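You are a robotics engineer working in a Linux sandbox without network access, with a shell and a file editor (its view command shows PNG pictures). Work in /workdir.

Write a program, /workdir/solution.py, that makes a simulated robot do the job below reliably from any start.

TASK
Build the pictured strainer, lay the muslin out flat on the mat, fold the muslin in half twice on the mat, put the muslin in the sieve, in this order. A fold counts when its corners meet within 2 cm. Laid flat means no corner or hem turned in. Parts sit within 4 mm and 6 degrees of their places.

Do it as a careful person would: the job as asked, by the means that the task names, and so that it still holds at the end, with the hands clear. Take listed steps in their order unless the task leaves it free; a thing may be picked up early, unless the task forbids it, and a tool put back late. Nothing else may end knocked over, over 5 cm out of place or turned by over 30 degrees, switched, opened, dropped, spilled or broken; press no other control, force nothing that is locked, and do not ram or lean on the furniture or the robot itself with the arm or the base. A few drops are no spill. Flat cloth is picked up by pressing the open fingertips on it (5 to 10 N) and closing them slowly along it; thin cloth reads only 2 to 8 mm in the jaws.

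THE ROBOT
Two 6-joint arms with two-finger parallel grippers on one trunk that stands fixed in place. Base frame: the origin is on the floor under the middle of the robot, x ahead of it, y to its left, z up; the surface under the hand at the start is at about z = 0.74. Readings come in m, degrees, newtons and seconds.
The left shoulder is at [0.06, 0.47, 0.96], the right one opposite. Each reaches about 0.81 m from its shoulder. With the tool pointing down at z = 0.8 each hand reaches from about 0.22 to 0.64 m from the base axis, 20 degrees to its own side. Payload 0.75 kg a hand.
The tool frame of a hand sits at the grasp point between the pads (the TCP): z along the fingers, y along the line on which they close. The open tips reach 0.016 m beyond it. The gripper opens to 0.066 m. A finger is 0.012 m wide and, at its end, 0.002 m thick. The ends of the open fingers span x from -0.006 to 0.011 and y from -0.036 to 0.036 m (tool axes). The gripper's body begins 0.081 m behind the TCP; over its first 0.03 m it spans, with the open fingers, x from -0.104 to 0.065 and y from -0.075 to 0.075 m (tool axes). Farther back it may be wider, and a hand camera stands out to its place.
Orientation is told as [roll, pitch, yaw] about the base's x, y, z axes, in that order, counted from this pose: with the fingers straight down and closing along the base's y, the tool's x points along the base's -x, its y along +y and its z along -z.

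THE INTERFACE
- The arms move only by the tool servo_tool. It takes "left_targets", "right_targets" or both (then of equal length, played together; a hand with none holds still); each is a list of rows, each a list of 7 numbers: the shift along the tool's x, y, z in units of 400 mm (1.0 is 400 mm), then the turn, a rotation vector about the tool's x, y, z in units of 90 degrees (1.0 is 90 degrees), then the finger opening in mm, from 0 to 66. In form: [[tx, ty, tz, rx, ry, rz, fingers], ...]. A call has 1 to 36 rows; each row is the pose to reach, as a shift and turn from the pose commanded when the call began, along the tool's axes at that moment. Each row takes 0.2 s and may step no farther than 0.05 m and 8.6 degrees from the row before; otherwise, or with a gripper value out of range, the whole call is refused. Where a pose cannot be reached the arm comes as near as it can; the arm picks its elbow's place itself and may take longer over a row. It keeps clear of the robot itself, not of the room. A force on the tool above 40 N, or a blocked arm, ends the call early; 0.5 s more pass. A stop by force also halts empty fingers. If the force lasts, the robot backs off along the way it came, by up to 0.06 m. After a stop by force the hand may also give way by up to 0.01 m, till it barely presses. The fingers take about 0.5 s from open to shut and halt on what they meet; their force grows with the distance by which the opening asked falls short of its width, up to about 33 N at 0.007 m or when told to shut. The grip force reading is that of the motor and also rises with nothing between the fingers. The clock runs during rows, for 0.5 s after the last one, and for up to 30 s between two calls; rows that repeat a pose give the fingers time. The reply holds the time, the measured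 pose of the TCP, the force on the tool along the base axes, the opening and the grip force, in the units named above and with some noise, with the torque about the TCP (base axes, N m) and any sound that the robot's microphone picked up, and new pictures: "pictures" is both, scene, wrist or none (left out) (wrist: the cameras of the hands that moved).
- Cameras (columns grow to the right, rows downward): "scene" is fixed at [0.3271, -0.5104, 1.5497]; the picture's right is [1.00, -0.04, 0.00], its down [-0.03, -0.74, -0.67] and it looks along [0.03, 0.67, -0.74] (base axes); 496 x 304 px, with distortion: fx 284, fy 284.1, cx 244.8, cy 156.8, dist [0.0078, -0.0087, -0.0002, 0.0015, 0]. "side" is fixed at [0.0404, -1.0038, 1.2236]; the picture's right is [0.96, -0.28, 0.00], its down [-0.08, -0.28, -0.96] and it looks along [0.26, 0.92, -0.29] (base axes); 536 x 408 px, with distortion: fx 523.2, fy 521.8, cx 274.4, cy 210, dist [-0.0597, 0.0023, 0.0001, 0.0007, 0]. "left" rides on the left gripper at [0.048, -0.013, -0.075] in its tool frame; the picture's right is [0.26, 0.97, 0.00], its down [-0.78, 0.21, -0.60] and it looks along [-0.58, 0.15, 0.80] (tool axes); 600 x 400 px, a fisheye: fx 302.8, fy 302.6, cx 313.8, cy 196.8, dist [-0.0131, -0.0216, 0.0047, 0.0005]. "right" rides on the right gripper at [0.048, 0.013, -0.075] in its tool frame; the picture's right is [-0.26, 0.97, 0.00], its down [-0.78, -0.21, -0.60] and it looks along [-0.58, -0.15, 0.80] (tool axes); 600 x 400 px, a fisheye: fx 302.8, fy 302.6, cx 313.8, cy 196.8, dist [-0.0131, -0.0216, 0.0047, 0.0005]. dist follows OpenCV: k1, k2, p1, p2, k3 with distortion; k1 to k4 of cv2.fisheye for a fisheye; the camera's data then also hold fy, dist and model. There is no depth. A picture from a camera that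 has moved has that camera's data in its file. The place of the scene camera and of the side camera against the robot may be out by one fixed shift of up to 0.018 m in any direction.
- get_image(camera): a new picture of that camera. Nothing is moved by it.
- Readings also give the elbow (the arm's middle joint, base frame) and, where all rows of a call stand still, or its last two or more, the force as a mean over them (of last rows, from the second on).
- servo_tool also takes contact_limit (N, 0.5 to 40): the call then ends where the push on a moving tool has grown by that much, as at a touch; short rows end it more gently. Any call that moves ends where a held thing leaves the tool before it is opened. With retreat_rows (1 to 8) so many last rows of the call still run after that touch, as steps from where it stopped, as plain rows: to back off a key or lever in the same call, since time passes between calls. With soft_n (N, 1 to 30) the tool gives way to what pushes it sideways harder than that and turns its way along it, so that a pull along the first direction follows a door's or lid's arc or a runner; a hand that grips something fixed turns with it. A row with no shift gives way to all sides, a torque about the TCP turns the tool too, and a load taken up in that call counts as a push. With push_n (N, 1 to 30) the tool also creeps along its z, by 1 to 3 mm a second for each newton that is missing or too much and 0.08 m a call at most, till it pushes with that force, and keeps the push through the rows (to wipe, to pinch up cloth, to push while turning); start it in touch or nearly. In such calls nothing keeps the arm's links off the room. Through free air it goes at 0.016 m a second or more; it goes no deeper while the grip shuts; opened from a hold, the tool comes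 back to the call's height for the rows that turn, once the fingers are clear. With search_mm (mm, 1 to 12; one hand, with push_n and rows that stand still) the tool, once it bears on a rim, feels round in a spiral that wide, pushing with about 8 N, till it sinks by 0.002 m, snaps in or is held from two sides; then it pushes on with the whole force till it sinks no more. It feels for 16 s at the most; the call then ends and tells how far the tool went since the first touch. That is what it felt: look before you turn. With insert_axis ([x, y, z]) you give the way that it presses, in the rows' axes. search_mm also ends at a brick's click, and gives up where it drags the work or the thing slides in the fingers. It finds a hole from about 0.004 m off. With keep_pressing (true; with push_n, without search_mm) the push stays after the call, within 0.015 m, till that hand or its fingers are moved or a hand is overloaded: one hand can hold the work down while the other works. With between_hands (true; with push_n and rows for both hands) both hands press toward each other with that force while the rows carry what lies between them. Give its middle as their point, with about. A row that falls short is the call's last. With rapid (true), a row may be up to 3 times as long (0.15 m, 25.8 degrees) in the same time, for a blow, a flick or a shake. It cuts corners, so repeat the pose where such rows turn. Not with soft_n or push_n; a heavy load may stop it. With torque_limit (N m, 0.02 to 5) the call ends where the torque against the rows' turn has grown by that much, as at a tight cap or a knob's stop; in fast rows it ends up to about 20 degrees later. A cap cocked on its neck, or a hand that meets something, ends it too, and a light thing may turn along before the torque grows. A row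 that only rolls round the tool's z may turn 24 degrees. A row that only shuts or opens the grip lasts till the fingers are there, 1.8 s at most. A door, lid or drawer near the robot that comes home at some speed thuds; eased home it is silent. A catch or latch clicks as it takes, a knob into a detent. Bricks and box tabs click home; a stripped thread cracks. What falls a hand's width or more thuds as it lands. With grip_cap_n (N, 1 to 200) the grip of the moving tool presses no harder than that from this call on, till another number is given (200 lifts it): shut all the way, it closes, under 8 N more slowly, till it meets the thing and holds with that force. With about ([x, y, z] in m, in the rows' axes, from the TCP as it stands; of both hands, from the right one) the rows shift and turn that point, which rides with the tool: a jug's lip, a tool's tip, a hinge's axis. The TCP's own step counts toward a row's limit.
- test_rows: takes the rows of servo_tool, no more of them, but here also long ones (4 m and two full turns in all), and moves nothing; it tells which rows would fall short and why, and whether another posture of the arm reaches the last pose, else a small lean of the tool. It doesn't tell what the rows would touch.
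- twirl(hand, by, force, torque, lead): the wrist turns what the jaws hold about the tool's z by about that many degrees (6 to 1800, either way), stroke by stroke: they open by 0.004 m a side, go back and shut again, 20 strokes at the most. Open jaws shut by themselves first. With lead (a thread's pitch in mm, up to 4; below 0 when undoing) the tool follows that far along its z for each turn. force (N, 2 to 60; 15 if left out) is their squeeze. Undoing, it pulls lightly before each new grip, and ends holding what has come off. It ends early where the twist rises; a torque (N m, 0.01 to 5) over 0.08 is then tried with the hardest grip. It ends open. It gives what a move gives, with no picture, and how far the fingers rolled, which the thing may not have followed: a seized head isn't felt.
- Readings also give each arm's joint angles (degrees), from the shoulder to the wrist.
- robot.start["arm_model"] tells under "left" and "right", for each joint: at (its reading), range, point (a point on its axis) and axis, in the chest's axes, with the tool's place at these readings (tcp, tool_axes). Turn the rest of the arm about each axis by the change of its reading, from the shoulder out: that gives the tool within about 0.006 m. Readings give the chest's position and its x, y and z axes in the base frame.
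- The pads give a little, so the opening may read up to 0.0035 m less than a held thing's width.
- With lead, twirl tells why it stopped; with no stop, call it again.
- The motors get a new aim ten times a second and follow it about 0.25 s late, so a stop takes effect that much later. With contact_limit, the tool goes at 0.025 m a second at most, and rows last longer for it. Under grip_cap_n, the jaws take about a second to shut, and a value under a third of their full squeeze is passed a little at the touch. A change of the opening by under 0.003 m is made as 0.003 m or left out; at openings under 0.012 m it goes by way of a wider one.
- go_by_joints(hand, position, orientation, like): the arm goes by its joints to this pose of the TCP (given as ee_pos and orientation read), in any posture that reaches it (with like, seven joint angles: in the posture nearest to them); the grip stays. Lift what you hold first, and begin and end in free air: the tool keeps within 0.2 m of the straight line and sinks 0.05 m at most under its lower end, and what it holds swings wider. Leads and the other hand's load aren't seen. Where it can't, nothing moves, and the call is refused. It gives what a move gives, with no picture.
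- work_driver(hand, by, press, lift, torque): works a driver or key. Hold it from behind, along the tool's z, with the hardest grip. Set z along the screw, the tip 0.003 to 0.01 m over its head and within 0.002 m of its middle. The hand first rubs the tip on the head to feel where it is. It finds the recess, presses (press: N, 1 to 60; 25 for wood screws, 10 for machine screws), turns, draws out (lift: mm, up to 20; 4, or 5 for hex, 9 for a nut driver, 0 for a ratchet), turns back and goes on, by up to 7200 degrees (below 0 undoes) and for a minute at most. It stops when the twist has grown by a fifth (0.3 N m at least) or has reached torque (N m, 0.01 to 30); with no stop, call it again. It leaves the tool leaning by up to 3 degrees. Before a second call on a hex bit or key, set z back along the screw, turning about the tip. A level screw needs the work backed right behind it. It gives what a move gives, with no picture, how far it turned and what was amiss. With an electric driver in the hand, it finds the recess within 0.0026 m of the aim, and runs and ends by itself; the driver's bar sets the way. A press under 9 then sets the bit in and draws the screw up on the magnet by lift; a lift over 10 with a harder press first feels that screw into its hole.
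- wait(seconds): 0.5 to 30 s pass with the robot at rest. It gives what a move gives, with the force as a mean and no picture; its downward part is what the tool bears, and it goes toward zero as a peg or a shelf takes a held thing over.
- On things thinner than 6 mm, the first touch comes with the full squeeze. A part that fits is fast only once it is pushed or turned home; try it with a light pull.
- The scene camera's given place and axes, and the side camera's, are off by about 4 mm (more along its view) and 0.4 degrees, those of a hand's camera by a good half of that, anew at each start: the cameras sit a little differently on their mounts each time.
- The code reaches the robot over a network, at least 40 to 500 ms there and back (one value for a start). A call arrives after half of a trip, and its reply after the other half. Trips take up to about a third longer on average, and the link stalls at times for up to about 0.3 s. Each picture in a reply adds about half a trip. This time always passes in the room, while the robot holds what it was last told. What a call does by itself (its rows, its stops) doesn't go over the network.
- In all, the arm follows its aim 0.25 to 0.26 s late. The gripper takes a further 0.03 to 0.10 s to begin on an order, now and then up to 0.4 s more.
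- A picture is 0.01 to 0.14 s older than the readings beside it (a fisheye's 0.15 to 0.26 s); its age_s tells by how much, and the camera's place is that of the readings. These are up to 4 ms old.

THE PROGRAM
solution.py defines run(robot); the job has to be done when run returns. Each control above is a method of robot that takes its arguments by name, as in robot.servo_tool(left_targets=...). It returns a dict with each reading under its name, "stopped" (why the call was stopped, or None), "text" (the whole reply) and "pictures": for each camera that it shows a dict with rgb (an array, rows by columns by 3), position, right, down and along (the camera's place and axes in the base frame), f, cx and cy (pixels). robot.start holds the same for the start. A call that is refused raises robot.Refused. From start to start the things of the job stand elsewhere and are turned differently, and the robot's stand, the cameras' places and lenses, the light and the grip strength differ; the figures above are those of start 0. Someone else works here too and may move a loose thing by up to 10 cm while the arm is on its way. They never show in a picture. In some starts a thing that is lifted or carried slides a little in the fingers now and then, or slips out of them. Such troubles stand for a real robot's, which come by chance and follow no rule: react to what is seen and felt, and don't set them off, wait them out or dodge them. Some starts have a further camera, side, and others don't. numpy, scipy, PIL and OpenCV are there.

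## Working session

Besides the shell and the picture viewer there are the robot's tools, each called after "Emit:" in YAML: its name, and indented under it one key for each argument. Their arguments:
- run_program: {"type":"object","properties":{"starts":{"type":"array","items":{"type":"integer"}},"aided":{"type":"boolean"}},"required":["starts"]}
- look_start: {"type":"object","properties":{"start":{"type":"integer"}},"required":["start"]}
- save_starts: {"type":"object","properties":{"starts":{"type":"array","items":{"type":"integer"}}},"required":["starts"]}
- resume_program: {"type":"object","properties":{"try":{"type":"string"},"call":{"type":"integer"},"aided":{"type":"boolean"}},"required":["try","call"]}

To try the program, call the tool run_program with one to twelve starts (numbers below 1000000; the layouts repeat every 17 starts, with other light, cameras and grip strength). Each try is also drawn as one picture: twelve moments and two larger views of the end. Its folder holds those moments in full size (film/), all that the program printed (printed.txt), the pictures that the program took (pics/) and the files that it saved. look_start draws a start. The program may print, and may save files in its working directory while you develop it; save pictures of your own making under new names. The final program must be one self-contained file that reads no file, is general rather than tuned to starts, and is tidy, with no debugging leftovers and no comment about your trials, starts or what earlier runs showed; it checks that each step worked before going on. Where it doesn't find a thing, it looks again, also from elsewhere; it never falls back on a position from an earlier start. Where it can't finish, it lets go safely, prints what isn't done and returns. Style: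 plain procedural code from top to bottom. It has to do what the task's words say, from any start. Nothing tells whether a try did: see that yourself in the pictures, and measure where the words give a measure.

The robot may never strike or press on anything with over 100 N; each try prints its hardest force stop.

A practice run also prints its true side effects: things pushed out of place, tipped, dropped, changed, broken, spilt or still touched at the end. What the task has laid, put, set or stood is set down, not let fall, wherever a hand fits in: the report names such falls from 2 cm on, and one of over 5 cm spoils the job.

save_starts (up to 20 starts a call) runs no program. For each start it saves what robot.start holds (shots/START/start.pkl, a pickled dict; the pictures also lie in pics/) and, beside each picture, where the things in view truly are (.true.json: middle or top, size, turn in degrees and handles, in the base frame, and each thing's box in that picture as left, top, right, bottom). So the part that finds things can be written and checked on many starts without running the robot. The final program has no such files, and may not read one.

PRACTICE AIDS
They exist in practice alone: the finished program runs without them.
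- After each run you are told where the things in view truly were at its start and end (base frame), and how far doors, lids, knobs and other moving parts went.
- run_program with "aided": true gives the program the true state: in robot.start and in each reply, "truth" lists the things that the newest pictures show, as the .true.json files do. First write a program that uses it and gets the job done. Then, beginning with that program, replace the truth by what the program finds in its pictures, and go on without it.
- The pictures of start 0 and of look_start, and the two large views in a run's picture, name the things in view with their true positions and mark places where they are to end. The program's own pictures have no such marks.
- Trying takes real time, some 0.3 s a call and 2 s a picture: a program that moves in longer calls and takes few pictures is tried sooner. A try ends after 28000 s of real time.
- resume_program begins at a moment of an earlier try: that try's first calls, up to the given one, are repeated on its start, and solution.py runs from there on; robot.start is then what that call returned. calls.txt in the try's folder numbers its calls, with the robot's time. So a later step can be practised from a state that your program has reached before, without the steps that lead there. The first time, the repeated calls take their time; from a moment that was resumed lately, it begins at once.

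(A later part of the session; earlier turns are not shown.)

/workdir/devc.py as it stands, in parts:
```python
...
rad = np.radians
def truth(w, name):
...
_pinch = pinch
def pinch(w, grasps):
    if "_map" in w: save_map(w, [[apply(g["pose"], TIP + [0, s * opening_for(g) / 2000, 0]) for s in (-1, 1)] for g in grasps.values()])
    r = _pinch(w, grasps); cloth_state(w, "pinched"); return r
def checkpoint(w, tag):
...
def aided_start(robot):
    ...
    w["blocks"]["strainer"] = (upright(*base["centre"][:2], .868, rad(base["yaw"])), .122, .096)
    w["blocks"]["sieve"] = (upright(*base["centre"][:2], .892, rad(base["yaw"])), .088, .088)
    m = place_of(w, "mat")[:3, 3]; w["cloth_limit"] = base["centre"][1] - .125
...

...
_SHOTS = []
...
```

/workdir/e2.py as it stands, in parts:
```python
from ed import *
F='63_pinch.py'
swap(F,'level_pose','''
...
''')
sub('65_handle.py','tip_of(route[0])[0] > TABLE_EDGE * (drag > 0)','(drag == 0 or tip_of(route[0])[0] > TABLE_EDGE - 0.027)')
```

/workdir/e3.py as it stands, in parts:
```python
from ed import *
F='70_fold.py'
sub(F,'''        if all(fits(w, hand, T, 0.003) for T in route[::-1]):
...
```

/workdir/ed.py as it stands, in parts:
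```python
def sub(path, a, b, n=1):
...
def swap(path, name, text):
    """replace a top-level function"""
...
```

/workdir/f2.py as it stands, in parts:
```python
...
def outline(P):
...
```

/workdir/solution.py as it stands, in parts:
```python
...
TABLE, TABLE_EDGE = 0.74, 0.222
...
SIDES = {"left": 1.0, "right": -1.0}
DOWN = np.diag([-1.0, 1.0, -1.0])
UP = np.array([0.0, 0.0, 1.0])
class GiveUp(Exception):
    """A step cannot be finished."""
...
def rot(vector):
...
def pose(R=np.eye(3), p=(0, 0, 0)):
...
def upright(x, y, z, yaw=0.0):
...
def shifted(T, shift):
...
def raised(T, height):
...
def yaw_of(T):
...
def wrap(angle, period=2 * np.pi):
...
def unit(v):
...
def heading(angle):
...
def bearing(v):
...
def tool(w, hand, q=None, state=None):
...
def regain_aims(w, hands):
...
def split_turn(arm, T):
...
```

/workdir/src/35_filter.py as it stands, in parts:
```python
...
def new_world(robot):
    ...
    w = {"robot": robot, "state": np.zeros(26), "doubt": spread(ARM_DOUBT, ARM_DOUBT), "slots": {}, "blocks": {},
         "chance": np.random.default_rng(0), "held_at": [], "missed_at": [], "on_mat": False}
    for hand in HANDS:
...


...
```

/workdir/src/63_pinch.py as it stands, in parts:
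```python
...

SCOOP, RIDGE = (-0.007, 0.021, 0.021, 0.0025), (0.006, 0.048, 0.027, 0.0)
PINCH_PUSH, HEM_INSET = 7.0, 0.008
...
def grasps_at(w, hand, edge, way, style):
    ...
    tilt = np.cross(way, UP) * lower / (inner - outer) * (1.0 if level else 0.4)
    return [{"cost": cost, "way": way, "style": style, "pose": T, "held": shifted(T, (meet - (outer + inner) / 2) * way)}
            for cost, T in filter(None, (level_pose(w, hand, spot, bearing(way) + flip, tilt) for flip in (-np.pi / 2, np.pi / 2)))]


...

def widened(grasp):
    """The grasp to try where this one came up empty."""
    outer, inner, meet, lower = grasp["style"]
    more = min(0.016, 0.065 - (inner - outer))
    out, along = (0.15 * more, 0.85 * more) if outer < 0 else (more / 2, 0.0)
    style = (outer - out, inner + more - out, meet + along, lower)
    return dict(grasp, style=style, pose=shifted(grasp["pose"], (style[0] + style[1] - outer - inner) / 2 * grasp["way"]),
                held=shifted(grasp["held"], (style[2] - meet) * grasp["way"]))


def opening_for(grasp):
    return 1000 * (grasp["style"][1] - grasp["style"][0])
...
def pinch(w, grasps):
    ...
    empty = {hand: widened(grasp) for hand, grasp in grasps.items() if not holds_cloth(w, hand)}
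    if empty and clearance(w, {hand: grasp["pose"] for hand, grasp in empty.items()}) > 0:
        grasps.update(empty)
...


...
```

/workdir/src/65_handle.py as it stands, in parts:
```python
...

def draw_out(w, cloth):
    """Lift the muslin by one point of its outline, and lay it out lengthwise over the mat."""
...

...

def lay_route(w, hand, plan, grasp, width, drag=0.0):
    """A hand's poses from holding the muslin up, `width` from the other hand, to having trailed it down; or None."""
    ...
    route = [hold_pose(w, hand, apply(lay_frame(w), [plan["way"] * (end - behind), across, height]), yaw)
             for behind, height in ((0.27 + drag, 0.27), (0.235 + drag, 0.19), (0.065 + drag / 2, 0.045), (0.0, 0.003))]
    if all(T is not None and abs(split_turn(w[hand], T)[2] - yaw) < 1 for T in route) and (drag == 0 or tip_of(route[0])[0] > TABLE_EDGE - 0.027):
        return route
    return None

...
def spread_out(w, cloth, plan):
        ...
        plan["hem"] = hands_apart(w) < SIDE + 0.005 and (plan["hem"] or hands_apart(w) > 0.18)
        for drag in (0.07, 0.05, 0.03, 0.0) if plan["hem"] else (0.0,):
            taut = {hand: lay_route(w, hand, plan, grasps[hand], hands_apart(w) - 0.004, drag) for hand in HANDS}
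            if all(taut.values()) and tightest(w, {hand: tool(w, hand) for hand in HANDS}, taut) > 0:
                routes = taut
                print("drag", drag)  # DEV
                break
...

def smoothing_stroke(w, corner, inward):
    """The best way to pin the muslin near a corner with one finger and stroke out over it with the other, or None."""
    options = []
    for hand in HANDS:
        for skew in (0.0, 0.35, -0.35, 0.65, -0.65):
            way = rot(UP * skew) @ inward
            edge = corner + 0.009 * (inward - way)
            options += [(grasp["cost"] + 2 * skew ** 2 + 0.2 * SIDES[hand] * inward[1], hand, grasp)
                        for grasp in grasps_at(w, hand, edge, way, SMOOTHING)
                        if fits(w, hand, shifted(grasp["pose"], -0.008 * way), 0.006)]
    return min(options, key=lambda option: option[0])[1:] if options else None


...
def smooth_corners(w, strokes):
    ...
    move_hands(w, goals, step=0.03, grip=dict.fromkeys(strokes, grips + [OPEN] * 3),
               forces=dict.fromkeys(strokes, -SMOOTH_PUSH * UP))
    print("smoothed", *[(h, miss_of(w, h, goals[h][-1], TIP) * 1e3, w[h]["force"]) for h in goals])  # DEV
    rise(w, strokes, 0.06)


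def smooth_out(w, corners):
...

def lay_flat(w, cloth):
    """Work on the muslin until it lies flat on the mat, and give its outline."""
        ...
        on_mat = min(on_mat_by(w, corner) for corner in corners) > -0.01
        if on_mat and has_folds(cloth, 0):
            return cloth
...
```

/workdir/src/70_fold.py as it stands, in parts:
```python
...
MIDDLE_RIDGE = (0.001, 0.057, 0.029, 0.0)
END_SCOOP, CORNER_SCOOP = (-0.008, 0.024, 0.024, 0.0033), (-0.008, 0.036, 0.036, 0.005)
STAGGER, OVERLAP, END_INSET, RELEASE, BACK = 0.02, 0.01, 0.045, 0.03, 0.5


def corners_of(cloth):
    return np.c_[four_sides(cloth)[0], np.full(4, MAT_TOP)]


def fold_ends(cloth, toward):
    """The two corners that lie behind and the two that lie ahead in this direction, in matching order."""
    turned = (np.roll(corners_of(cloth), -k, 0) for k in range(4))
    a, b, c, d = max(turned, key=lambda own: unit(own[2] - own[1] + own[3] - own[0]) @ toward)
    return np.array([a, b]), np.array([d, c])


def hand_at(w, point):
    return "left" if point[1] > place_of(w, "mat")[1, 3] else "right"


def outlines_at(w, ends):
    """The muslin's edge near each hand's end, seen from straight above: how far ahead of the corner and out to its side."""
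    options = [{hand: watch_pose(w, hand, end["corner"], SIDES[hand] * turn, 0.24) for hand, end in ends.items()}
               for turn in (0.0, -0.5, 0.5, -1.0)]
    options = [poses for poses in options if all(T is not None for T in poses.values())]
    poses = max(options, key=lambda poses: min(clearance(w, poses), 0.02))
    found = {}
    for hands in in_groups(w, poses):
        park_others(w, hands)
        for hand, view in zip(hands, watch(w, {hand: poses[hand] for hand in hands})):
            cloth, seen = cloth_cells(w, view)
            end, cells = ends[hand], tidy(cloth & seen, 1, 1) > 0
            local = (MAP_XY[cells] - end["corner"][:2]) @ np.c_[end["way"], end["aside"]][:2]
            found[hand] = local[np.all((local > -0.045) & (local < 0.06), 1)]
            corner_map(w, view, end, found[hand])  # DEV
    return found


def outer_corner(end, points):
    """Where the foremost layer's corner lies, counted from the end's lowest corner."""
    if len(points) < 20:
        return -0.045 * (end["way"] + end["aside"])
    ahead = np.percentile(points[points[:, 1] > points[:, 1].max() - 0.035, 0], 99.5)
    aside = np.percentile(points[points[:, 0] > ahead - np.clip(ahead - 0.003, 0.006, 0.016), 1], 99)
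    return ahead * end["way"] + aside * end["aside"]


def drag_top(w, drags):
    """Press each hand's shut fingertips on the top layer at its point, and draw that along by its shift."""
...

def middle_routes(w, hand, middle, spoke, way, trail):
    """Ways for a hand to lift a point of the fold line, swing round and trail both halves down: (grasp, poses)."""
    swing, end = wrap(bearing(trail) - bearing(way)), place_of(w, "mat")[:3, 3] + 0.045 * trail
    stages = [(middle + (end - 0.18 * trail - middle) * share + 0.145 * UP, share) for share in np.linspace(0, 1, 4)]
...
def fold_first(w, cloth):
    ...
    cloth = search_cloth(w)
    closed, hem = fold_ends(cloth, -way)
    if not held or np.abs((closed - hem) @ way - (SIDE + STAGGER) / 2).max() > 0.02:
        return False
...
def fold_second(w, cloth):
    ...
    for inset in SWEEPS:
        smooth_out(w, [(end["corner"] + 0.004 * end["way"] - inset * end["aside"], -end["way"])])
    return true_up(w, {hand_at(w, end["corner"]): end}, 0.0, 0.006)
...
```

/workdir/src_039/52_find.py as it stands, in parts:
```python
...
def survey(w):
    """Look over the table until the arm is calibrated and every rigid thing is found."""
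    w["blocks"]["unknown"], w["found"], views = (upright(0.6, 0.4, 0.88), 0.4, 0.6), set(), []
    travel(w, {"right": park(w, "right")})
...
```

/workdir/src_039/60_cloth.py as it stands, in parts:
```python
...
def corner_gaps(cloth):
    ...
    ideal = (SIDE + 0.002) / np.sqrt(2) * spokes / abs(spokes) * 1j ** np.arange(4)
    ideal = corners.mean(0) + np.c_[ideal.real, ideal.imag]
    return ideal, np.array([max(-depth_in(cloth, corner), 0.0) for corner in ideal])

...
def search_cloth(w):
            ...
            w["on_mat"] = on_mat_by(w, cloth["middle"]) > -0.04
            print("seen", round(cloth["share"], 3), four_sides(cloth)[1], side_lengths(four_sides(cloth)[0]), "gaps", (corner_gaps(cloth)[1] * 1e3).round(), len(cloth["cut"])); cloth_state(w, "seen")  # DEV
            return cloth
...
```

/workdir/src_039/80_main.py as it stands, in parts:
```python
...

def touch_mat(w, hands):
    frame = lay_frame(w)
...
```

```bash
cd /workdir; cp -r src src_040; cat > e1.py <<'E'
from ed import *
# ---- seeing
swap('60_cloth.py','has_folds','''
def corners_of(cloth):
    return np.c_[four_sides(cloth)[0], np.full(4, MAT_TOP)]


def bluntness(cloth):
    """How far the outline falls short of each corner of its own four-sided figure."""
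    return np.array([max(-depth_in(cloth, corner), 0.0) for corner in corners_of(cloth)])


def lies_flat(cloth, leeway):
    """Whether the outline is the muslin's whole square, with no corner blunter than `leeway`."""
    return (cloth["share"] > 1.0 and side_lengths(corners_of(cloth)).min() > SIDE - 0.007
            and corner_gaps(cloth)[1].max() < leeway + 0.004 and bluntness(cloth).max() < leeway)


def has_folds(cloth, count):
    """Whether the outline is that of the muslin folded in half once, or twice."""
    corners, miss = four_sides(cloth)
    over = np.sort(side_lengths(corners)) - (SIDE / 2, SIDE / 2, SIDE / count, SIDE / count)
    return miss < 0.015 and over.min() > -0.016 and over.max() < 0.021
''')
sub('60_cloth.py','''    ideal = corners.mean(0) + np.c_[ideal.real, ideal.imag]
''','''    ideal = np.c_[corners.mean(0) + np.c_[ideal.real, ideal.imag], np.full(4, MAT_TOP)]
''')
sub('60_cloth.py','"gaps", (corner_gaps(cloth)[1] * 1e3).round(),','"gaps", (corner_gaps(cloth)[1] * 1e3).round(), (bluntness(cloth) * 1e3).round(),')
# ---- pinching
sub('63_pinch.py','SCOOP, RIDGE = (-0.007, 0.021, 0.021, 0.0025)','SCOOP, RIDGE = (-0.007, 0.021, 0.021, 0.0016)')
swap('63_pinch.py','widened','''
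def widened(grasp):
    """The grasp to try where this one came up empty."""
    outer, inner, meet, lower = grasp["style"]
    more = min(0.012 if outer < 0 else 0.016, 0.065 - (inner - outer))
    out, along = (0.15 * more, 0.85 * more) if outer < 0 else (more / 2, 0.0)
    style, way = (outer - out, inner + more - out, meet + along, lower), grasp["way"]
    axes = rot(np.cross(way, UP) * (lower / (inner - outer + more) - lower / (inner - outer))) @ grasp["pose"][:3, :3]
    return dict(grasp, style=style, pose=at_tip(axes, tip_of(grasp["pose"]) + (more / 2 - out) * way),
                held=at_tip(axes, tip_of(grasp["held"]) + along * way))
''')
swap('63_pinch.py','in_groups','''
def in_turns(w, tasks):
    """Deal out tasks, each a dict with its hand and pose: two at a time where there is room for both hands."""
    tasks = list(tasks)
    while tasks:
        first = tasks.pop(0)
        partners = [k for k, task in enumerate(tasks) if task["hand"] != first["hand"]
                    and clearance(w, {own["hand"]: own["pose"] for own in (first, task)}) > 0.005]
        yield {task["hand"]: task for task in [first] + [tasks.pop(k) for k in partners[:1]]}
''')
sub('63_pinch.py','''    return [{"cost": cost, "way": way, "style": style, "pose": T, "held": shifted(T, (meet - (outer + inner) / 2) * way)}
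''','''    return [{"hand": hand, "cost": cost, "way": way, "style": style, "pose": T,
             "held": shifted(T, (meet - (outer + inner) / 2) * way)}
''')
open('src/63_pinch.py','a').write('''

def hand_at(w, point):
    return "left" if point[1] > place_of(w, "mat")[1, 3] else "right"


def drag_task(w, point, shift, along):
    """The nearer hand's pose to draw this point by the shift, its fingers' broad side along `along`; or None."""
    for hand in sorted(HANDS, key=lambda hand: hand != hand_at(w, point)):
        way = outward(w, hand, point)
        for yaw in (way + wrap(bearing(along) - way, np.pi), way):
            T = hold_pose(w, hand, point + shift / 2, yaw, margin=0.015)
            if T is not None:
                return {"hand": hand, "pose": shifted(T, 0.002 * UP - shift / 2), "shift": shift}
    return None


def drag(w, drags, push=3.0):
    """Press the shut fingertips on each point and draw it along; a drag is given as to `drag_task`."""
    for tasks in in_turns(w, filter(None, (drag_task(w, *own) for own in drags))):
        poses = {hand: task["pose"] for hand, task in tasks.items()}
        come_over(w, poses, dict.fromkeys(tasks, [0.0]))
        touch_down(w, poses)
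        goals = {hand: [shifted(tool(w, hand), task["shift"])] for hand, task in tasks.items()}
        move_hands(w, goals, step=0.005, forces={hand: push * (0.7 * unit(task["shift"]) - UP) for hand, task in tasks.items()})
        for h in tasks: print("dragged", h, (tasks[h]["shift"] * 1e3).round(), (miss_of(w, h, goals[h][0], TIP) * 1e3).round(1), w[h]["force"][2])  # DEV
        rise(w, tasks, 0.04)
        cloth_state(w, "dragged")  # DEV
''')
# ---- laying out
swap('65_handle.py','draw_out','''
def draw_out(w, cloth, style):
    """Lift the muslin by one point of its outline, and lay it out lengthwise over the mat."""
    options = [(jut["turn"] + 2 * jut["likeness"] - 0.3 * (grasp["cost"] + skew ** 2) - is_near(jut, w["missed_at"])
                + 2 * (style == RIDGE) * is_near(jut, w["held_at"]) + w["chance"].uniform(0, 0.2), grasp)
               for hand in HANDS for jut in jutting_points(cloth) for skew in (0.0, 0.5, -0.5)
               for grasp in edge_grasps(w, hand, cloth, jut["point"], heading(jut["inward"] + skew), style)]
    any(trail_out(w, grasp) for _, grasp in sorted(options, key=lambda option: -option[0]))
''')
sub('65_handle.py','''def draw_out(w, cloth, style):''','''def trail_out(w, grasp, route):
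    """Pinch the muslin with one hand, and take it along its trail route."""
    hand = grasp["hand"]
    if pinch(w, {hand: grasp}):
        carry(w, {hand: route}, 0.035)
        w.update(held_at=[], missed_at=[], on_mat=True)
        let_go(w, {hand: np.array([0.0, SIDES[hand], 0.0])})


def draw_out(w, cloth, style):''')
sub('65_handle.py','''    any(trail_out(w, grasp) for _, grasp in sorted(options, key=lambda option: -option[0]))''','''    for _, grasp in sorted(options, key=lambda option: -option[0]):
        route = trail_route(w, grasp["hand"], grasp["held"])
        if route is not None:
            trail_out(w, grasp, route)
            break''')
sub('65_handle.py','def lay_route(w, hand, plan, grasp, width, drag=0.0):','def lay_route(w, hand, plan, grasp, width, run_up=0.0):')
sub('65_handle.py','((0.27 + drag, 0.27), (0.235 + drag, 0.19), (0.065 + drag / 2, 0.045), (0.0, 0.003))]','((0.27 + run_up, 0.27), (0.235 + run_up, 0.19), (0.065 + run_up / 2, 0.045), (0.0, 0.003))]')
sub('65_handle.py','''    if all(T is not None and abs(split_turn(w[hand], T)[2] - yaw) < 1 for T in route) and (drag == 0 or tip_of(route[0])[0] > TABLE_EDGE - 0.027):
        return route
    return None''','''    if any(T is None or abs(split_turn(w[hand], T)[2] - yaw) > 1 for T in route):
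        return None
    return route if not run_up or tip_of(route[0])[0] > TABLE_EDGE - 0.027 else None''')
sub('65_handle.py','for drag in (0.07','for run_up in (0.07')
sub('65_handle.py','hands_apart(w) - 0.004, drag)','hands_apart(w) - 0.004, run_up)')
sub('65_handle.py','print("drag", drag)','print("drag", run_up)')
swap('65_handle.py','smoothing_stroke','''
def smoothing_stroke(w, corner, inward):
    """The best way to pin the muslin near a corner with one finger and stroke out over it with the other, or None."""
    options = []
    for hand in HANDS:
        for skew in (0.0, 0.35, -0.35, 0.65, -0.65):
            way = rot(UP * skew) @ inward
            options += [(grasp["cost"] + 2 * skew ** 2 + 0.2 * SIDES[hand] * inward[1], grasp)
                        for grasp in grasps_at(w, hand, corner + 0.009 * (inward - way), way, SMOOTHING)
                        if fits(w, hand, shifted(grasp["pose"], -0.008 * way), 0.006)]
    return min(options, key=lambda option: option[0])[1] if options else None
''')
sub('65_handle.py','forces=dict.fromkeys(strokes, -SMOOTH_PUSH * UP))','forces={hand: -SMOOTH_PUSH * (UP + 0.5 * grasp["way"]) for hand, grasp in strokes.items()})')
sub('65_handle.py','''    rise(w, strokes, 0.06)
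''','''    rise(w, strokes, 0.06)
    cloth_state(w, "smoothed")  # DEV
''')
swap('65_handle.py','smooth_out','''
def mend_corners(w, cloth, stage):
    """Work on the corners that fall short: stroke them down first, then roll out those tucked under, then draw them out."""
    (corners, gaps), blunt = corner_gaps(cloth), bluntness(cloth)
    strokes, drags = [], []
    for corner, gap, own in zip(corners, gaps, blunt):
        inward = unit(corners.mean(0) - corner)
        edge = np.r_[min(cloth["outline"], key=lambda point: np.linalg.norm(point - corner[:2])), MAT_TOP]
        if stage == 0 and max(gap, own) > 0.006:
            strokes.append(smoothing_stroke(w, corner + (max(2 * own - 0.04, 0.0) - 0.002) * inward, inward))
        elif stage == 1 and own > 0.009:
            drags.append((edge + 0.007 * inward, (2 * own + 0.01) * inward, inward))
        elif stage > 0 and gap > 0.006:
            drags.append((edge + 0.014 * inward, corner - edge - 0.004 * inward, inward))
    print("mend", stage, len(strokes), [(d[0][:2].round(3), (d[1][:2] * 1e3).round()) for d in drags])  # DEV
    for both in in_turns(w, filter(None, strokes)):
        smooth_corners(w, both)
    drag(w, drags)
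''')
swap('65_handle.py','lay_flat','''
def lay_flat(w):
    """Work on the muslin until it lies flat on the mat, and give its outline."""
    mends, near_misses = 0, 0
    for _ in range(40):
        cloth = search_cloth(w)
        corners, gaps = corner_gaps(cloth)
        on_mat = min(on_mat_by(w, corner) for corner in corners) > -0.01
        if on_mat and lies_flat(cloth, 0.007 if not mends else 0.0105 if near_misses < 4 else 0.0135):
            return cloth
        near_misses += cloth["share"] > 0.9 and not mends
        if on_mat and (mends == 2 or mends < 2 and cloth["share"] > 0.96 and gaps.max() < 0.032):
            mend_corners(w, cloth, mends)
            mends += 1
            continue
        mends = 0
        folded = w["on_mat"] and np.linalg.norm(cloth["outline"] - cloth["middle"][:2], axis=1).max() < 0.11
        in_reach = cloth["middle"][1] > place_of(w, "mat")[1, 3] - 0.2
        plan = choose_spread(w, cloth) if in_reach and not folded and near_misses < 7 else None
        if plan: print("plan", round(plan["score"], 1), plan["hem"], plan["way"], round(plan["swing"], 1))  # DEV
        if plan:
            spread_out(w, cloth, plan)
        else:
            draw_out(w, cloth, RIDGE if folded else SCOOP)
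            near_misses = 0
    raise GiveUp("the muslin does not lie flat")
''')
# ---- folding
sub('70_fold.py','''END_SCOOP, CORNER_SCOOP = (-0.008, 0.024, 0.024, 0.0033), (-0.008, 0.036, 0.036, 0.005)
STAGGER, OVERLAP, END_INSET, RELEASE, BACK = 0.02, 0.01, 0.045, 0.03, 0.5


def corners_of(cloth):
    return np.c_[four_sides(cloth)[0], np.full(4, MAT_TOP)]
''','''END_SCOOPS = [(-0.008, tab, tab, 0.0028) for tab in (0.027, 0.033, 0.036)]
CORNER_SCOOPS = [(-0.008, tab, tab, 0.0046) for tab in (0.038, 0.046, 0.05)]
STAGGER, OVERLAP, END_INSET = 0.036, 0.005, 0.045
''')
sub('70_fold.py','''def hand_at(w, point):
    return "left" if point[1] > place_of(w, "mat")[1, 3] else "right"


''','')
swap('70_fold.py','outlines_at','''
def look_at_ends(w, ends):
    """Look straight down on these ends, and note the muslin's points at each: ahead of its corner, and out to its side."""
    options = [{hand: watch_pose(w, hand, end["corner"], SIDES[hand] * turn, 0.24) for hand, end in ends.items()}
               for turn in (0.0, -0.5, 0.5, -1.0)]
    options = [poses for poses in options if all(T is not None for T in poses.values())]
    if not options:
        raise GiveUp("cannot look at the fold")
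    poses = max(options, key=lambda poses: min(clearance(w, poses), 0.02))
    for tasks in in_turns(w, [{"hand": hand, "pose": T} for hand, T in poses.items()]):
        park_others(w, tasks)
        for view in watch(w, {hand: poses[hand] for hand in tasks}):
            end = ends[view["hand"]]
            local = (MAP_XY - end["corner"][:2]) @ np.c_[end["way"], end["aside"]][:2]
            cells = tidy(np.all(cloth_cells(w, view), 0), 1, 1) & np.all((local > -0.045) & (local < 0.05), 2)
            pieces = cv2.connectedComponents(cells)[1]
            inner = pieces[(cells > 0) & np.all(local < 0, 2)]
            end["points"] = local[pieces == np.bincount(inner).argmax()] if len(inner) > 20 else np.full((1, 2), -0.045)
            corner_map(w, view, end)  # DEV
''')
swap('70_fold.py','outer_corner','''
def foremost_corner(end):
    """Where the foremost layer's corner lies: how far ahead of the end's corner, and out to its side."""
    ahead, aside = end["points"].T
    front = np.percentile(ahead[aside > aside.max() - 0.035], 99.5)
    return front, np.percentile(aside[ahead > front - np.clip(front - 0.003, 0.006, 0.016)], 99)


def beyond(end, ahead, aside):
    return end["corner"] + ahead * end["way"] + aside * end["aside"]
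''')
s=open('src/70_fold.py').read(); a=s.index('def drag_top'); b=s.index('def middle_routes')
s=s[:a]+'''def true_up(w, ends, leave):
    """Draw the top layer out until it shows at these ends, and back until it juts out by `leave`; tell whether it does."""
    shown = set()
    for leeway in (0.004, 0.006, 0.008, 0.009, 0.009):
        look_at_ends(w, ends)
        drags = []
        for hand, end in ends.items():
            ahead, aside = foremost_corner(end)
            print("overhang", hand, round(ahead * 1e3, 1), round(aside * 1e3, 1))  # DEV
            if min(ahead, aside) < -0.03:
                return False
            inside = beyond(end, ahead - 0.04, aside - 0.027)
            if ahead < 0.005 and hand not in shown:
                drags.append((inside, (0.014 - leave / 2) * end["way"], end["way"]))
                continue
            shown.add(hand)
            if ahead > leave + leeway or abs(aside) > leeway + 0.003:
                back = max(ahead - leave, 0.0)
                drags.append((inside, -back * end["way"] - (aside + 0.25 * back) * end["aside"], end["way"]))
        if not drags:
            return True
        drag(w, drags)
    return False


def pat(w, ends):
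    """Press these ends' corners down."""
    drag(w, [(beyond(end, -0.011, -0.011), np.zeros(3), end["way"]) for end in ends.values()], 5.0)


'''+s[b:]
open('src/70_fold.py','w').write(s)
sub('70_fold.py','place_of(w, "mat")[:3, 3] + 0.045 * trail','place_of(w, "mat")[:3, 3] + 0.052 * trail')
sub('70_fold.py','''    closed, hem = fold_ends(cloth, -way)
    if not held or''','''    closed, hem = fold_ends(cloth, -way)
    XX''')
s=open('src/70_fold.py').read(); a=s.index('    XX')
s=s[:a]+'''    lengths = (closed - hem) @ way
    if not held or np.abs(lengths - (SIDE + STAGGER) / 2).max() > 0.024:
        return False
    ends = {hand_at(w, own): {"corner": own, "way": -way, "aside": unit(own - other), "short": 1.5 * length - 0.72 * SIDE}
            for own, other, length in zip(hem, hem[::-1], lengths)}
    if len(ends) < 2:
        return False
    look_at_ends(w, ends)
    for end in ends.values():
        end["corner"] = beyond(end, *foremost_corner(end))
    hem_length = np.linalg.norm(ends["left"]["corner"] - ends["right"]["corner"])
    print("lower", hem_length, lengths, [(h, e["corner"].round(4), round(e["short"] * 1e3)) for h, e in ends.items()]); ends_state(w, ends)  # DEV
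    if abs(hem_length - SIDE) > 0.018:
        return False
    drag(w, [(beyond(end, -0.035 - end["short"], -0.028), -(end["short"] + 0.012) * way, way) for end in ends.values()])
    if not true_up(w, ends, 0.002):
        return False
    w["ends"] = {hand: beyond(end, *np.percentile(end["points"], 99.7, axis=0)) for hand, end in ends.items()}
    cloth_state(w, "trued"); pat(w, ends); cloth_state(w, "patted")  # DEV
    return True


def scoops_at(w, cloth, point, way, style):
    """The left hand's ways to scoop up all layers near a point."""
    return [grasp for grasp in edge_grasps(w, "left", cloth, point, way, style) if grasp["style"] == style]


def turning_route(w, grasp, start, goal):
    """How far back the fingers can point, and the poses that turn the muslin's point `start` over onto `goal`; or None."""
    way, first = unit(goal - start), tip_of(grasp["held"])
    span = goal - start + (OVERLAP - 2 * (first - start) @ way) * way
    twist = 2 * wrap(bearing(way) - bearing(grasp["way"]))
    hinge = np.cross(UP, rot(UP * twist) @ grasp["way"])
    for back in np.arange(0.6, -0.65, -0.1):
        route = [at_tip(rot(hinge * back * share) @ rot(UP * twist * share) @ grasp["held"][:3, :3],
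                        first + span * (1 - np.cos(np.pi * share)) / 2
                        + UP * (0.008 * share + 0.38 * (span @ way) * np.sin(np.pi * share)))
                 for share in np.linspace(0.1, 1.0, 10)]
        if all(fits(w, "left", T, 0.003) for T in [shifted(route[-1], 0.03 * way)] + route[::-1]):
            return back, route
    return None


def layer_left(w, grasp):
    """Whether the left hand's camera still sees muslin lying where this scoop has lifted it from."""
    cloth, seen = cloth_cells(w, look(w, "left"))
    middle = tip_of(grasp["held"]) - (0.25 * grasp["style"][2] + 0.005) * grasp["way"]
    zone = seen & covered(upright(*middle, bearing(grasp["way"])), 0.009, 0.02)
    print("zone", zone.sum(), (cloth & zone).sum())  # DEV
    return (cloth & zone).sum() > 0.2 * zone.sum()


def lift_all_layers(w, grasp, route):
    """Scoop up the muslin's edge and lift it along the route; put it back if it slips or a layer stays behind."""
    if not pinch(w, {"left": grasp}, again=False):
        return False
    held = carry(w, {"left": route}, 0.014)
    cloth_state(w, "lifted")  # DEV
    if held and not layer_left(w, grasp):
        return True
    carry(w, {"left": route[-2::-1] + [raised(grasp["held"], 0.005)]}, 0.014)
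    let_go(w, {"left": -grasp["way"]}, grasp["style"][2])
    return False


def plan_second_fold(w, cloth, style):
    """The best way for the left hand to scoop up one end of the doubled muslin and turn it over, or None."""
    plans = []
    for cost, (moved, resting) in enumerate((HANDS[::-1], HANDS)):
        start, goal = w["ends"][moved], w["ends"][resting]
        way = unit(goal - start)
        across = np.cross(way, np.cross(way, w["open_side"]))
        for skew in (0.0, 0.25, 0.5):
            for grasp in scoops_at(w, cloth, start + END_INSET * across, np.cos(skew) * way + np.sin(skew) * across, style):
                if found := turning_route(w, grasp, start, goal):
                    plans.append({"cost": cost + grasp["cost"] + 4 * skew ** 2 - 1.5 * found[0], "grasp": grasp,
                                  "back": found[0], "route": found[1], "end": {"corner": goal, "way": way, "aside": -across}})
    return min(plans, key=lambda plan: plan["cost"], default=None)


def fold_second(w):
    """Turn one end of the doubled muslin over onto the other; tell whether the corners were seen to meet."""
    for style in END_SCOOPS:
        cloth = search_cloth(w)
        plan = plan_second_fold(w, cloth, style) if has_folds(cloth, 1) else None
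        if plan is None:
            return False
        route, end = plan["route"], plan["end"]
        print("turn", plan["grasp"]["style"], round(plan["back"], 2), round(plan["cost"], 2), end["way"].round(1)); begin_fold(w, 2, end["way"], end["corner"])  # DEV
        if lift_all_layers(w, plan["grasp"], route[:3]):
            break
    else:
        return False
    held = carry(w, {"left": route[3:]}, 0.014)
    settle(w, "left", route[-1], 0.003, TIP, 1)
    print("turned", miss_of(w, "left", route[-1], TIP) * 1e3, w["left"]["opening"]); cloth_state(w, "down")  # DEV
    level = at_tip(rot(np.cross(end["way"], UP) * max(plan["back"], 0)) @ route[-1][:3, :3], tip_of(route[-1]) - 0.002 * UP)
    let_go(w, {"left": end["way"]}, style[2] + 0.006, poses={"left": level}, opening=20.0)
    cloth_state(w, "released")  # DEV
    w["held_at"], w["loose_end"] = [end["corner"]], {hand_at(w, end["corner"]): end}
    done = held and true_up(w, w["loose_end"], 0.007)
    cloth_state(w, "trued"); pat(w, w["loose_end"]); cloth_state(w, "patted")  # DEV
    return done


# ---------------------------------------------------------------- into the sieve

SIEVE_DEPTH, SIEVE_INSIDE = 0.028, 0.079


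def sieve_route(w, grasp, inward):
    """The left hand's poses that take the hanging muslin over the sieve and trail it in, and the way it trails; or None."""
    sieve, routes = place_of(w, "sieve"), []
    floor, first_yaw = sieve[:3, 3] - UP * SIEVE_DEPTH, split_turn(w["left"], grasp["held"])[2]
    for way in (heading(yaw_of(sieve) + (k + 0.5) * np.pi / 2) for k in range(4)):
        yaw = first_yaw + wrap(bearing(way) - bearing(-inward))
        points = [floor + way * ahead + UP * height for ahead, height in
                  ((-0.078, 0.193), (-0.078, 0.143), (-0.024, 0.09), (0.03, 0.036), (0.05, 0.009))]
        route = [hold_pose(w, "left", np.r_[(tip_of(grasp["held"]) + 0.1 * inward)[:2], points[0][2]], first_yaw)]
        route += [hold_pose(w, "left", point, yaw, margin=-1.0) for point in points]
        if all(T is not None for T in route) and all(abs(split_turn(w["left"], T)[2] - yaw) < 1 for T in route[1:]):
            routes.append((abs(yaw - first_yaw) + 4 * tilt_of(route[-1] @ pose(DOWN)), route, way))
    return min(routes, key=lambda option: option[0])[1:] if routes else None


def plan_carry(w, cloth, style):
    """How the left hand scoops up the folded muslin by its loose corners: grasp, first lift, route and its way; or None."""
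    corners = corners_of(cloth)
    corner = min(corners, key=lambda corner: np.linalg.norm(corner - w["held_at"][0]))
    inward, grasps = unit(corners.mean(0) - corner), []
    for skew in (0.0, 0.3, -0.3, 0.6, -0.6):
        way = rot(UP * skew) @ inward
        grasps += [dict(grasp, cost=grasp["cost"] + 12 * skew ** 2)
                   for grasp in scoops_at(w, cloth, corner + 0.04 * abs(skew) * (inward - way), way, style)]
    for grasp in sorted(grasps, key=lambda grasp: grasp["cost"]):
        plan, yaw = sieve_route(w, grasp, inward), split_turn(w["left"], grasp["held"])[2]
        lift = [hold_pose(w, "left", tip_of(grasp["held"]) + ahead * inward + height * UP, yaw)
                for ahead, height in ((0.005, 0.03), (0.03, 0.07))]
        if plan is not None and all(T is not None for T in lift):
            print("carry", grasp["style"], np.degrees(wrap(bearing(grasp["way"]) - bearing(inward))).round(), np.degrees(split_turn(w["left"], grasp["pose"])).round(), np.degrees(split_turn(w["left"], plan[0][-1])).round())  # DEV
            return grasp, lift, *plan
    return None


def look_into_sieve(w):
    """The points of the sieve's floor that muslin covers, their share of it, and the share of its rim under muslin."""
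    sieve = place_of(w, "sieve")
    view = without_surroundings(w, view_of(w, sieve[:3, 3], 0.5, 0.3), sieve[2, 3] + 0.01)
    colour, seen = overhead(view, sieve[2, 3] - SIEVE_DEPTH + 0.008)
    floor = seen & covered(sieve, SIEVE_INSIDE, SIEVE_INSIDE)
    mesh, white = np.percentile(colour[floor, 0], [12, 97])
    least = max(0.4 * mesh + 0.6 * white, 1.2 * mesh)
    cloth = (tidy(colour[..., 0] > least, 4, 0) > 0) & floor
    colour, seen = overhead(view, sieve[2, 3])
    rim = seen & covered(sieve, 0.0855, 0.0855) & ~covered(sieve, 0.0815, 0.0815)
    on_rim = (colour[..., 0] > least) & (colour[..., 0] > 0.88 * colour[..., 1]) & rim
    print("in sieve", round(cloth.sum() / floor.sum(), 2), round(on_rim.sum() / max(rim.sum(), 1), 3), mesh, white, floor.sum())  # DEV
    return MAP_XY[cloth], cloth.sum() / floor.sum(), on_rim.sum() / max(rim.sum(), 1)


def fetch_from_sieve(w, points):
    """Take the muslin, which covers these points, out of the sieve and back to the mat."""
    sieve = place_of(w, "sieve")
    inner = points[np.linalg.norm(points - sieve[:2, 3], axis=1) < 0.035]
    spot = np.r_[inner.mean(0) if len(inner) else sieve[:2, 3], sieve[2, 3] - SIEVE_DEPTH + 0.008]
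    T = hold_pose(w, "left", spot, outward(w, "left", spot), margin=-1.0)
    route = None if T is None else trail_route(w, "left", T)
    if route is None:
        raise GiveUp("the muslin lies badly in the sieve")
    trail_out(w, {"hand": "left", "way": unit(T[:3, 1] * [1, 1, 0]), "style": RIDGE, "pose": T, "held": T}, route)


def put_in_sieve(w):
    """Scoop up the folded muslin by its loose corners and lay it in the sieve; tell whether it is seen to lie there."""
    recheck(w, "sieve")
    for style in CORNER_SCOOPS:
        cloth = search_cloth(w)
        plan = plan_carry(w, cloth, style) if has_folds(cloth, 2) else None
        if plan is None:
            return False
        grasp, lift, route, way = plan
        if lift_all_layers(w, grasp, lift):
            break
        if not true_up(w, w["loose_end"], 0.007):
            return False
    else:
        return False
    held = carry(w, {"left": route[:1]}, 0.025) and carry(w, {"left": route[1:2]}, 0.025)
    cloth_state(w, "hanging")  # DEV
    if held:
        carry(w, {"left": route[2:]}, 0.012)
    cloth_state(w, "down")  # DEV
    regain_aims(w, ["left"])
    set_grips(w, ["left"], 20.0)
    ahead = shifted(tool(w, "left"), 0.018 * way)
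    move(w, "left", ahead, raised(ahead, 0.1), grip=26.0, step=0.014)
    cloth_state(w, "laid"); sieve_pat(w, route[-1], way)  # DEV
    points, on_floor, on_rim = look_into_sieve(w)
    cloth_state(w, "end")  # DEV
    if 0.45 < on_floor < 0.8 and on_rim < 0.015:
        return True
    if on_floor > 0.15:
        fetch_from_sieve(w, points)
    return False
'''
open('src/70_fold.py','w').write(s)
sub('63_pinch.py','''def pinch(w, grasps):
    """Take the muslin with these grasps, widening those that come up empty; tell whether all hands hold it."""''','''def pinch(w, grasps, again=True):
    """Take the muslin with these grasps, and again with wider ones where they come up empty; tell whether all hold it."""''')
sub('63_pinch.py','    if empty and clearance','    if again and empty and clearance')
open('src/80_main.py','a').write('''

def serve_muslin(w):
    """Lay the muslin out, fold it twice and put it in the sieve; begin again wherever a step is seen to have failed."""
    for _ in range(6):
        w["left to do"] = STEPS[1:]
        cloth = lay_flat(w)
        print("FLAT")  # DEV
        w["left to do"] = STEPS[2:]
        if fold_first(w, cloth) and fold_second(w):
            print("FOLDED")  # DEV
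            w["left to do"] = STEPS[3:]
            if put_in_sieve(w):
                w["left to do"] = []
                return
        print("AGAIN")  # DEV
    raise GiveUp("the folds do not come out true")


def restore_mat(w, home):
    """Slide the bare mat back if handling the muslin has shifted it."""
    for push in (9.0, 15.0):
        recheck(w, "mat", 0.36)
        middle = place_of(w, "mat")[:3, 3]
        print("mat off", (home - middle) * 1e3)  # DEV
        if np.linalg.norm(home - middle) < 0.03:
            break
        drag(w, [(middle, (home - middle) * [1, 1, 0], home - middle)], push)


def stand_clear(w):
    """Set down what a hand may still hold, and take both hands out of the way."""
    regain_aims(w, HANDS)
    for hand in HANDS:
        if w[hand]["grip"] == 0 and holds_cloth(w, hand):
            T = tool(w, hand)
            move(w, hand, raised(T, MAT_TOP + 0.003 - tip_of(T)[2]), step=0.01, contact_limit=12.0)
            regain_aims(w, [hand])
            set_grips(w, [hand], 1000 * w[hand]["opening"] + 16)
            rise(w, [hand], 0.08)
    travel(w, {hand: park(w, hand) for hand in HANDS})


def run(robot):
    w = new_world(robot)
    w["left to do"] = STEPS
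    try:
        regain_aims(w, HANDS)
        survey(w)
        touch_mat(w, ["left"])
        build_strainer(w)
        w["left to do"] = STEPS[1:]
        turn_to_mat(w)
        home = place_of(w, "mat")[:3, 3]
        serve_muslin(w)
        restore_mat(w, home)
    except (GiveUp, robot.Refused) as trouble:
        print("Stopped:", trouble)
    try:
        stand_clear(w)
    except (GiveUp, robot.Refused) as trouble:
        print("The hands could not be parked:", trouble)
    print("Not done: " + "; ".join(w["left to do"]) if w["left to do"] else "Done.")
''')
sub('80_main.py','def touch_mat(','''STEPS = ["build the strainer", "lay the muslin out flat", "fold it in half twice", "put it in the sieve"]


def touch_mat(''')
sub('35_filter.py','"chance": np.random.default_rng(0),','"found": set(), "chance": np.random.default_rng(0),')
sub('52_find.py','w["blocks"]["unknown"], w["found"], views = (upright(0.6, 0.4, 0.88), 0.4, 0.6), set(), []','w["blocks"]["unknown"], views = (upright(0.6, 0.4, 0.88), 0.4, 0.6), []')
sub('./devc.py','''def pinch(w, grasps):''','def pinch(w, grasps, again=True):')
sub('./devc.py','r = _pinch(w, grasps);','r = _pinch(w, grasps, again);')
sub('./devc.py','w["blocks"]["sieve"] = (upright(*base','w["blocks"]["sieve0"] = (upright(*base')
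E
python3 e1.py
cat > hooks.py <<'E'

def begin_fold(w, n, way, extra):
    if w.get("true_corners") is None: w["_n"] = 0; return
    c = w["true_corners"].copy(); o = np.argsort(c @ way); w["_n"], w["_way"], w["_c0"] = n, way, c
    if n == 1:
        print("SIDE", extra); w["_up"], w["_low"] = (sorted(p, key=lambda i: -c[i, 1]) for p in (o[2:], o[:2]))
        print("F0 upper z", (c[w["_up"], 2] * 1e3 - 744).round(), "lower z", (c[w["_low"], 2] * 1e3 - 744).round(), "hems", np.linalg.norm(c[w["_up"][0]] - c[w["_up"][1]]).round(3), np.linalg.norm(c[w["_low"][0]] - c[w["_low"][1]]).round(3), "open", w["open"])
    else:
        w["_goal"] = extra; pairs_state(w, "before")
def ends_state(w, ends):
    if w.get("_n"): print("lower est-true", [((ends[h]["corner"] - w["true_corners"][i]) @ np.c_[ends[h]["way"], ends[h]["aside"]] * 1e3).round() for h, i in zip(HANDS, w["_low"])])
def pairs_state(w, tag):
    c = w["true_corners"]; way = w["_way"]; I = lambda v: "%4.0f%4.0f%3.0f" % tuple(v * 1e3); flat = lambda p: p * [1, 1, 0] + UP * .744
    up, low = w["_up"], w["_low"]
    if w["_n"] == 1:
        ac = np.cross(UP, way); ac *= np.sign(ac[1])
        print("F1 %-9s" % tag, " | ".join(I(np.array([way, s * ac, UP]) @ (c[u] - flat(c[l]))) + " lz%3.0f d%3.0f" % (c[l, 2] * 1e3 - 744, np.linalg.norm(c[u] - c[l]) * 1e3) for u, l, s in zip(up, low, (1, -1))), "| lower", c[low, :2].tolist(), "%.3f" % np.linalg.norm(c[low[0]] - c[low[1]]))
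    else:
        r = int(way[1] < 0); ac = np.cross(UP, way); F = np.array([way, ac * np.sign(ac @ w["open_side"]), UP]); o = flat(c[low[r]])
        d = np.linalg.norm(c[:, None] - c[None], axis=2).max(); d2 = np.linalg.norm(c[:, None, :2] - c[None, :, :2], axis=2).max()
        print("F2 %-9s L2%s | U2%s | U1%s | L1%s | spread %.0f planar %.0f" % (tag, I(F @ (c[low[r]] - w["_goal"])), I(F @ (c[up[r]] - o)), I(F @ (c[up[1 - r]] - o)), I(F @ (c[low[1 - r]] - o)), d * 1e3, d2 * 1e3))
_cloth_state = cloth_state
def cloth_state(w, tag=""):
    if "truth" not in w["reply"]: return
    w.setdefault("true_corners", None); c = _cloth_state(w, tag)
    if w.get("_n"): pairs_state(w, tag)
    return c
def corner_map(w, view, end):
    N = 180; g = np.stack(np.meshgrid(np.linspace(.045, -.045, N), np.linspace(-.045, .045, N), indexing="ij"), -1)
    P = end["corner"] + g[..., :1] * end["way"] + g[..., 1:] * end["aside"]; v = dict(view, camera=camera_pose(w, view))
    uv = pixels(v, P.reshape(-1, 3)).reshape(N, N, 2).astype(np.float32); im = cv2.remap(v["rgb"], uv[..., 0], uv[..., 1], cv2.INTER_CUBIC).astype(float)
    im = np.ascontiguousarray((255 * np.clip(im / np.percentile(im[..., 0], 97), 0, 1.03) ** 2.5 / 1.1).astype(np.uint8))
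    U = lambda p: (int(((p - end["corner"]) @ end["aside"] + .045) * 2000), int((.045 - (p - end["corner"]) @ end["way"]) * 2000))
    cv2.drawMarker(im, (90, 90), (0, 200, 0), cv2.MARKER_CROSS, 9); cv2.circle(im, U(beyond(end, *foremost_corner(end))), 3, (255, 0, 0), 1)
    for t in truth(w, "muslin"):
        for i, p in enumerate(t["own_corners"]): cv2.drawMarker(im, U(np.array(p)), (255, 0, 255) if i in w["_up"] else (0, 90, 255), cv2.MARKER_TILTED_CROSS, 7)
    cv2.putText(im, "%d %s F%d" % (len(_LOG), view["hand"][0], w.get("_n", 0)), (3, 12), 0, .4, (255, 255, 0), 1); _SHOTS.append(im)
    cv2.imwrite("corners.png", np.hstack(_SHOTS[-12:])[..., ::-1])
def sieve_pat(w, T, way):
    T = shifted(T, .012 * way + .006 * UP); come_over(w, {"left": raised(T, .01)}, {"left": [0.]}); touch_down(w, {"left": T}); rise(w, ["left"], .07); cloth_state(w, "patted")
_search = search_cloth
def search_cloth(w):
    c = _search(w); checkpoint(w, "seen")
    if _NOW["t"] > w.get("_until", 1e9) - 170 * (w.get("_n", 0) == 0) and w.get("_n", 0) < 2: raise GiveUp("LATE")
    return c
_lay_flat = lay_flat
def lay_flat(w):
    w["_n"] = 0; return _lay_flat(w)
E
cat > t23.py <<'E'

def run(robot):
    w = aided_start(robot); w["_until"] = 680; sv = w["true_sieve"]
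    assume(w, "sieve", upright(*sv["centre"][:2], sv["centre"][2] + .017, rad(sv["yaw"])), .002, .0004, .02)
    home = place_of(w, "mat")[:3, 3]
    try:
        serve_muslin(w); print("SERVED")
        if _NOW["t"] < 420:
            fetch_from_sieve(w, look_into_sieve(w)[0]); w["_until"] = 700; serve_muslin(w); print("SERVED")
    except GiveUp as e: print("GIVEUP", e)
    if not w["left to do"]: restore_mat(w, home + [.025, -.025, 0] * np.array(w["var"] % 2))
    stand_clear(w)
E
./mk hooks.py t23.py; python3 -m pyflakes solution.py 2>/dev/null | head; cat fake.py | head -70; cat f3.py
```

```text
"""a kinematic stand-in for the robot, to catch slips in the code before a real try"""
import sys,pickle,numpy as np,cv2,os,json,glob
src=open('/workdir/solution.py').read();G={};exec(compile(src,'solution.py','exec'),G);globals().update({k:v for k,v in G.items() if k not in('print','__builtins__')})
from c1 import truths
class Fake:
    class Refused(Exception): pass
    def __init__(s,k,poly):
        s.start=pickle.load(open(f'/workdir/shots/{k}/start.pkl','rb'));s.T=truths(k);s.start['truth']=[t for v in s.T.values() for t in v]
        s.w=new_world(s);s.aim={h:s.w[h]['read'] for h in HANDS};s.op={h:.066 for h in HANDS};s.t=0;s.polys=poly;s.n=0;s.q={h:s.w[h]['q'] for h in HANDS}
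    def pic(s,h):
        p=dict(s.start['pictures'][h]);p['camera']=s.pose[h]@s.w[h]['mount'];uv=np.stack(np.indices((400,600))[::-1],-1).astype(float)
        d=sight_lines(p,uv);o=p['camera'][:3,3];P=o+d*((.744-o[2])/np.minimum(d[...,2],-1e-3))[...,None]
        m=s.T['mat'][0];L=apply(inv(upright(*m['centre'],np.radians(m['yaw']))),P);im=np.zeros((400,600,3),np.uint8)+np.uint8([150,190,215]);im[np.abs(L[...,:2]).max(2)<.15]=110
        poly=np.array(s.polys[min(s.n,len(s.polys)-1)]);poly=poly+(m['centre'][:2] if s.n else 0)
        im[(cross2(np.roll(poly,-1,0)-poly,P[...,None,:2]-poly)>0).all(2)]=245;p['rgb']=im;del p['camera'];return p
    def reply(s,hands=(),pictures='none'):
        r={'t':s.t,'stopped':None,'text':'','truth':s.start['truth']};s.pose={}
        for h in HANDS:
            q=solve_joints(s.w[h],s.aim[h],s.q[h])
            if q is None: q=s.q[h];r['text']+=h+' hand out of reach'
            if ((q<s.w[h]['range'][:,0])|(q>s.w[h]['range'][:,1])).any(): print('JOINT LIMIT',h,np.degrees(q))
            s.q[h]=q;q=q+softness(s.w[h],q)[0];z=tip_of(chain(s.w[h],q)[0])[2];q=q if z>.744 else solve_joints(s.w[h],raised(chain(s.w[h],q)[0],.744-z),q);T=s.pose[h]=chain(s.w[h],q)[0];R=T[:3,:3]@DOWN
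            r.update({h+'_ee_pos':T[:3,3],h+'_orientation':np.degrees([np.arctan2(R[2,1],R[2,2]),-np.arcsin(R[2,0]),np.arctan2(R[1,0],R[0,0])]),h+'_joint angles':np.insert(np.degrees(q),2,0),h+'_opening':s.op[h],h+'_wrist_force':[0,0,0],h+'_grasp_force':0})
        r['pictures']={h:s.pic(h) for h in hands} if pictures in('wrist','both') else {}
        return r
    def go_by_joints(s,hand,position,orientation,like):
        r,p,y=np.radians(orientation);s.aim[hand]=pose(tool_axes(y,p,r),position);s.t+=1;return s.reply()
    def get_image(s,camera): return {'pictures':{camera:s.pic(camera)} if camera in HANDS else {}}
    def wait(s,seconds): return s.reply()
    def servo_tool(s,pictures='none',**k):
        hs=[h for h in HANDS if h+'_targets' in k];A={h:s.aim[h] for h in hs};was=min(s.op.values());worst=np.ones(2)
        for i in range(len(k[hs[0]+'_targets'])):
            for h in hs:
                r=np.array(k[h+'_targets'][i]);T=A[h]@from6(np.r_[r[:3]*.4,r[3:6]*np.pi/2]);d=to6(inv(s.aim[h])@T)
                assert np.linalg.norm(d[:3])<.05*(1+2*k.get('rapid',0)) and np.linalg.norm(d[3:])<.15*(1+2*k.get('rapid',0)),d
                s.aim[h]=T;s.op[h]=max(r[6]/1e3,.0016);q=solve_joints(s.w[h],T,s.q[h]);s.q[h]=s.q[h] if q is None else q
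            B={h:arm_balls(s.w,h,s.aim[h]) for h in HANDS};g=gap_between(*B.values())
            b=s.T['strainer base'][0];rl=room_left(B['left'],[(upright(*b['centre'][:2],.868,np.radians(b['yaw'])),.122,.096),(upright(*b['centre'][:2],.892,np.radians(b['yaw'])),.088,.088)])
            worst=np.minimum(worst,[g,rl])
            s.t+=.2
        if worst.min()<0: print('CLASH call',len(G['_LOG']),worst)
        if was<.003 and min(s.op.values())>.003 and 15<min(s.op.values())*1e3<17: s.n+=1
        s.t+=.7;return s.reply(hs,pictures)
POLY=[[[.5,-.29],[.62,-.3],[.63,-.22],[.54,-.18],[.49,-.23]],[[0,-.17],[.06,.03],[0,.11],[-.04,.04]],[[-.07,-.2],[.1,-.04],[-.07,.12]],[[-.12,-.13],[.1,-.12],[.12,.1],[-.08,.1]],[[-.12,-.13],[.12,-.13],[.12,.11],[-.12,.11]],[[-.12,-.13],[.0,-.13],[.0,.11],[-.12,.11]],[[-.12,-.13],[.0,-.13],[.0,-.01],[-.12,-.01]]]
if __name__=='__main__':
    os.makedirs('/tmp/fk',exist_ok=True);os.chdir('/tmp/fk')
    for k in map(int,sys.argv[1:]):
        G['_LOG'].clear();G['_OUT'].clear();print('start',k);G['run'](Fake(k,POLY))
from fake import *
import sys
G['print']=lambda *a,**k:None
exec(open('f2.py').read().split('for k in map')[0].split("G['print']=lambda *a,**k:None")[1])
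for k in map(int,sys.argv[1].split(',')):
    F=Fake(k,POLY);w=F.w;m=F.T['mat'][0];b=F.T['strainer base'][0]
    assume(w,'mat',upright(*m['centre'][:2],.744,wrap(np.radians(m['yaw']),np.pi/2)))
    w['blocks']['strainer']=(upright(*b['centre'][:2],.868,np.radians(b['yaw'])),.122,.096);w['blocks']['sieve']=(upright(*b['centre'][:2],.892,np.radians(b['yaw'])),.088,.088)
    r=''
    for d in ((0,0),(.02,.015),(-.02,-.01)):
      for side in (1,-1):
        L=lay_frame(w);P=apply(L,np.array([[-.12,.12,0],[-.12,-.12,0],[.12,-.12,0],[.12,.12,0]])+[*d,0]);p=plan_first_fold(w,outline(P),side)
        r+=' | %+d '%side+('      -     ' if p is None else '%4.0f %3.0f %3.0f'%(np.degrees(bearing(side*p[2])),1e3*np.linalg.norm(tip_of(p[0]['left']['held'])-tip_of(p[0]['right']['held'])),max(np.degrees(tilt_of(T@pose(DOWN))) for h in HANDS for T in p[1][h])))
    print('%2d'%k,r)
```

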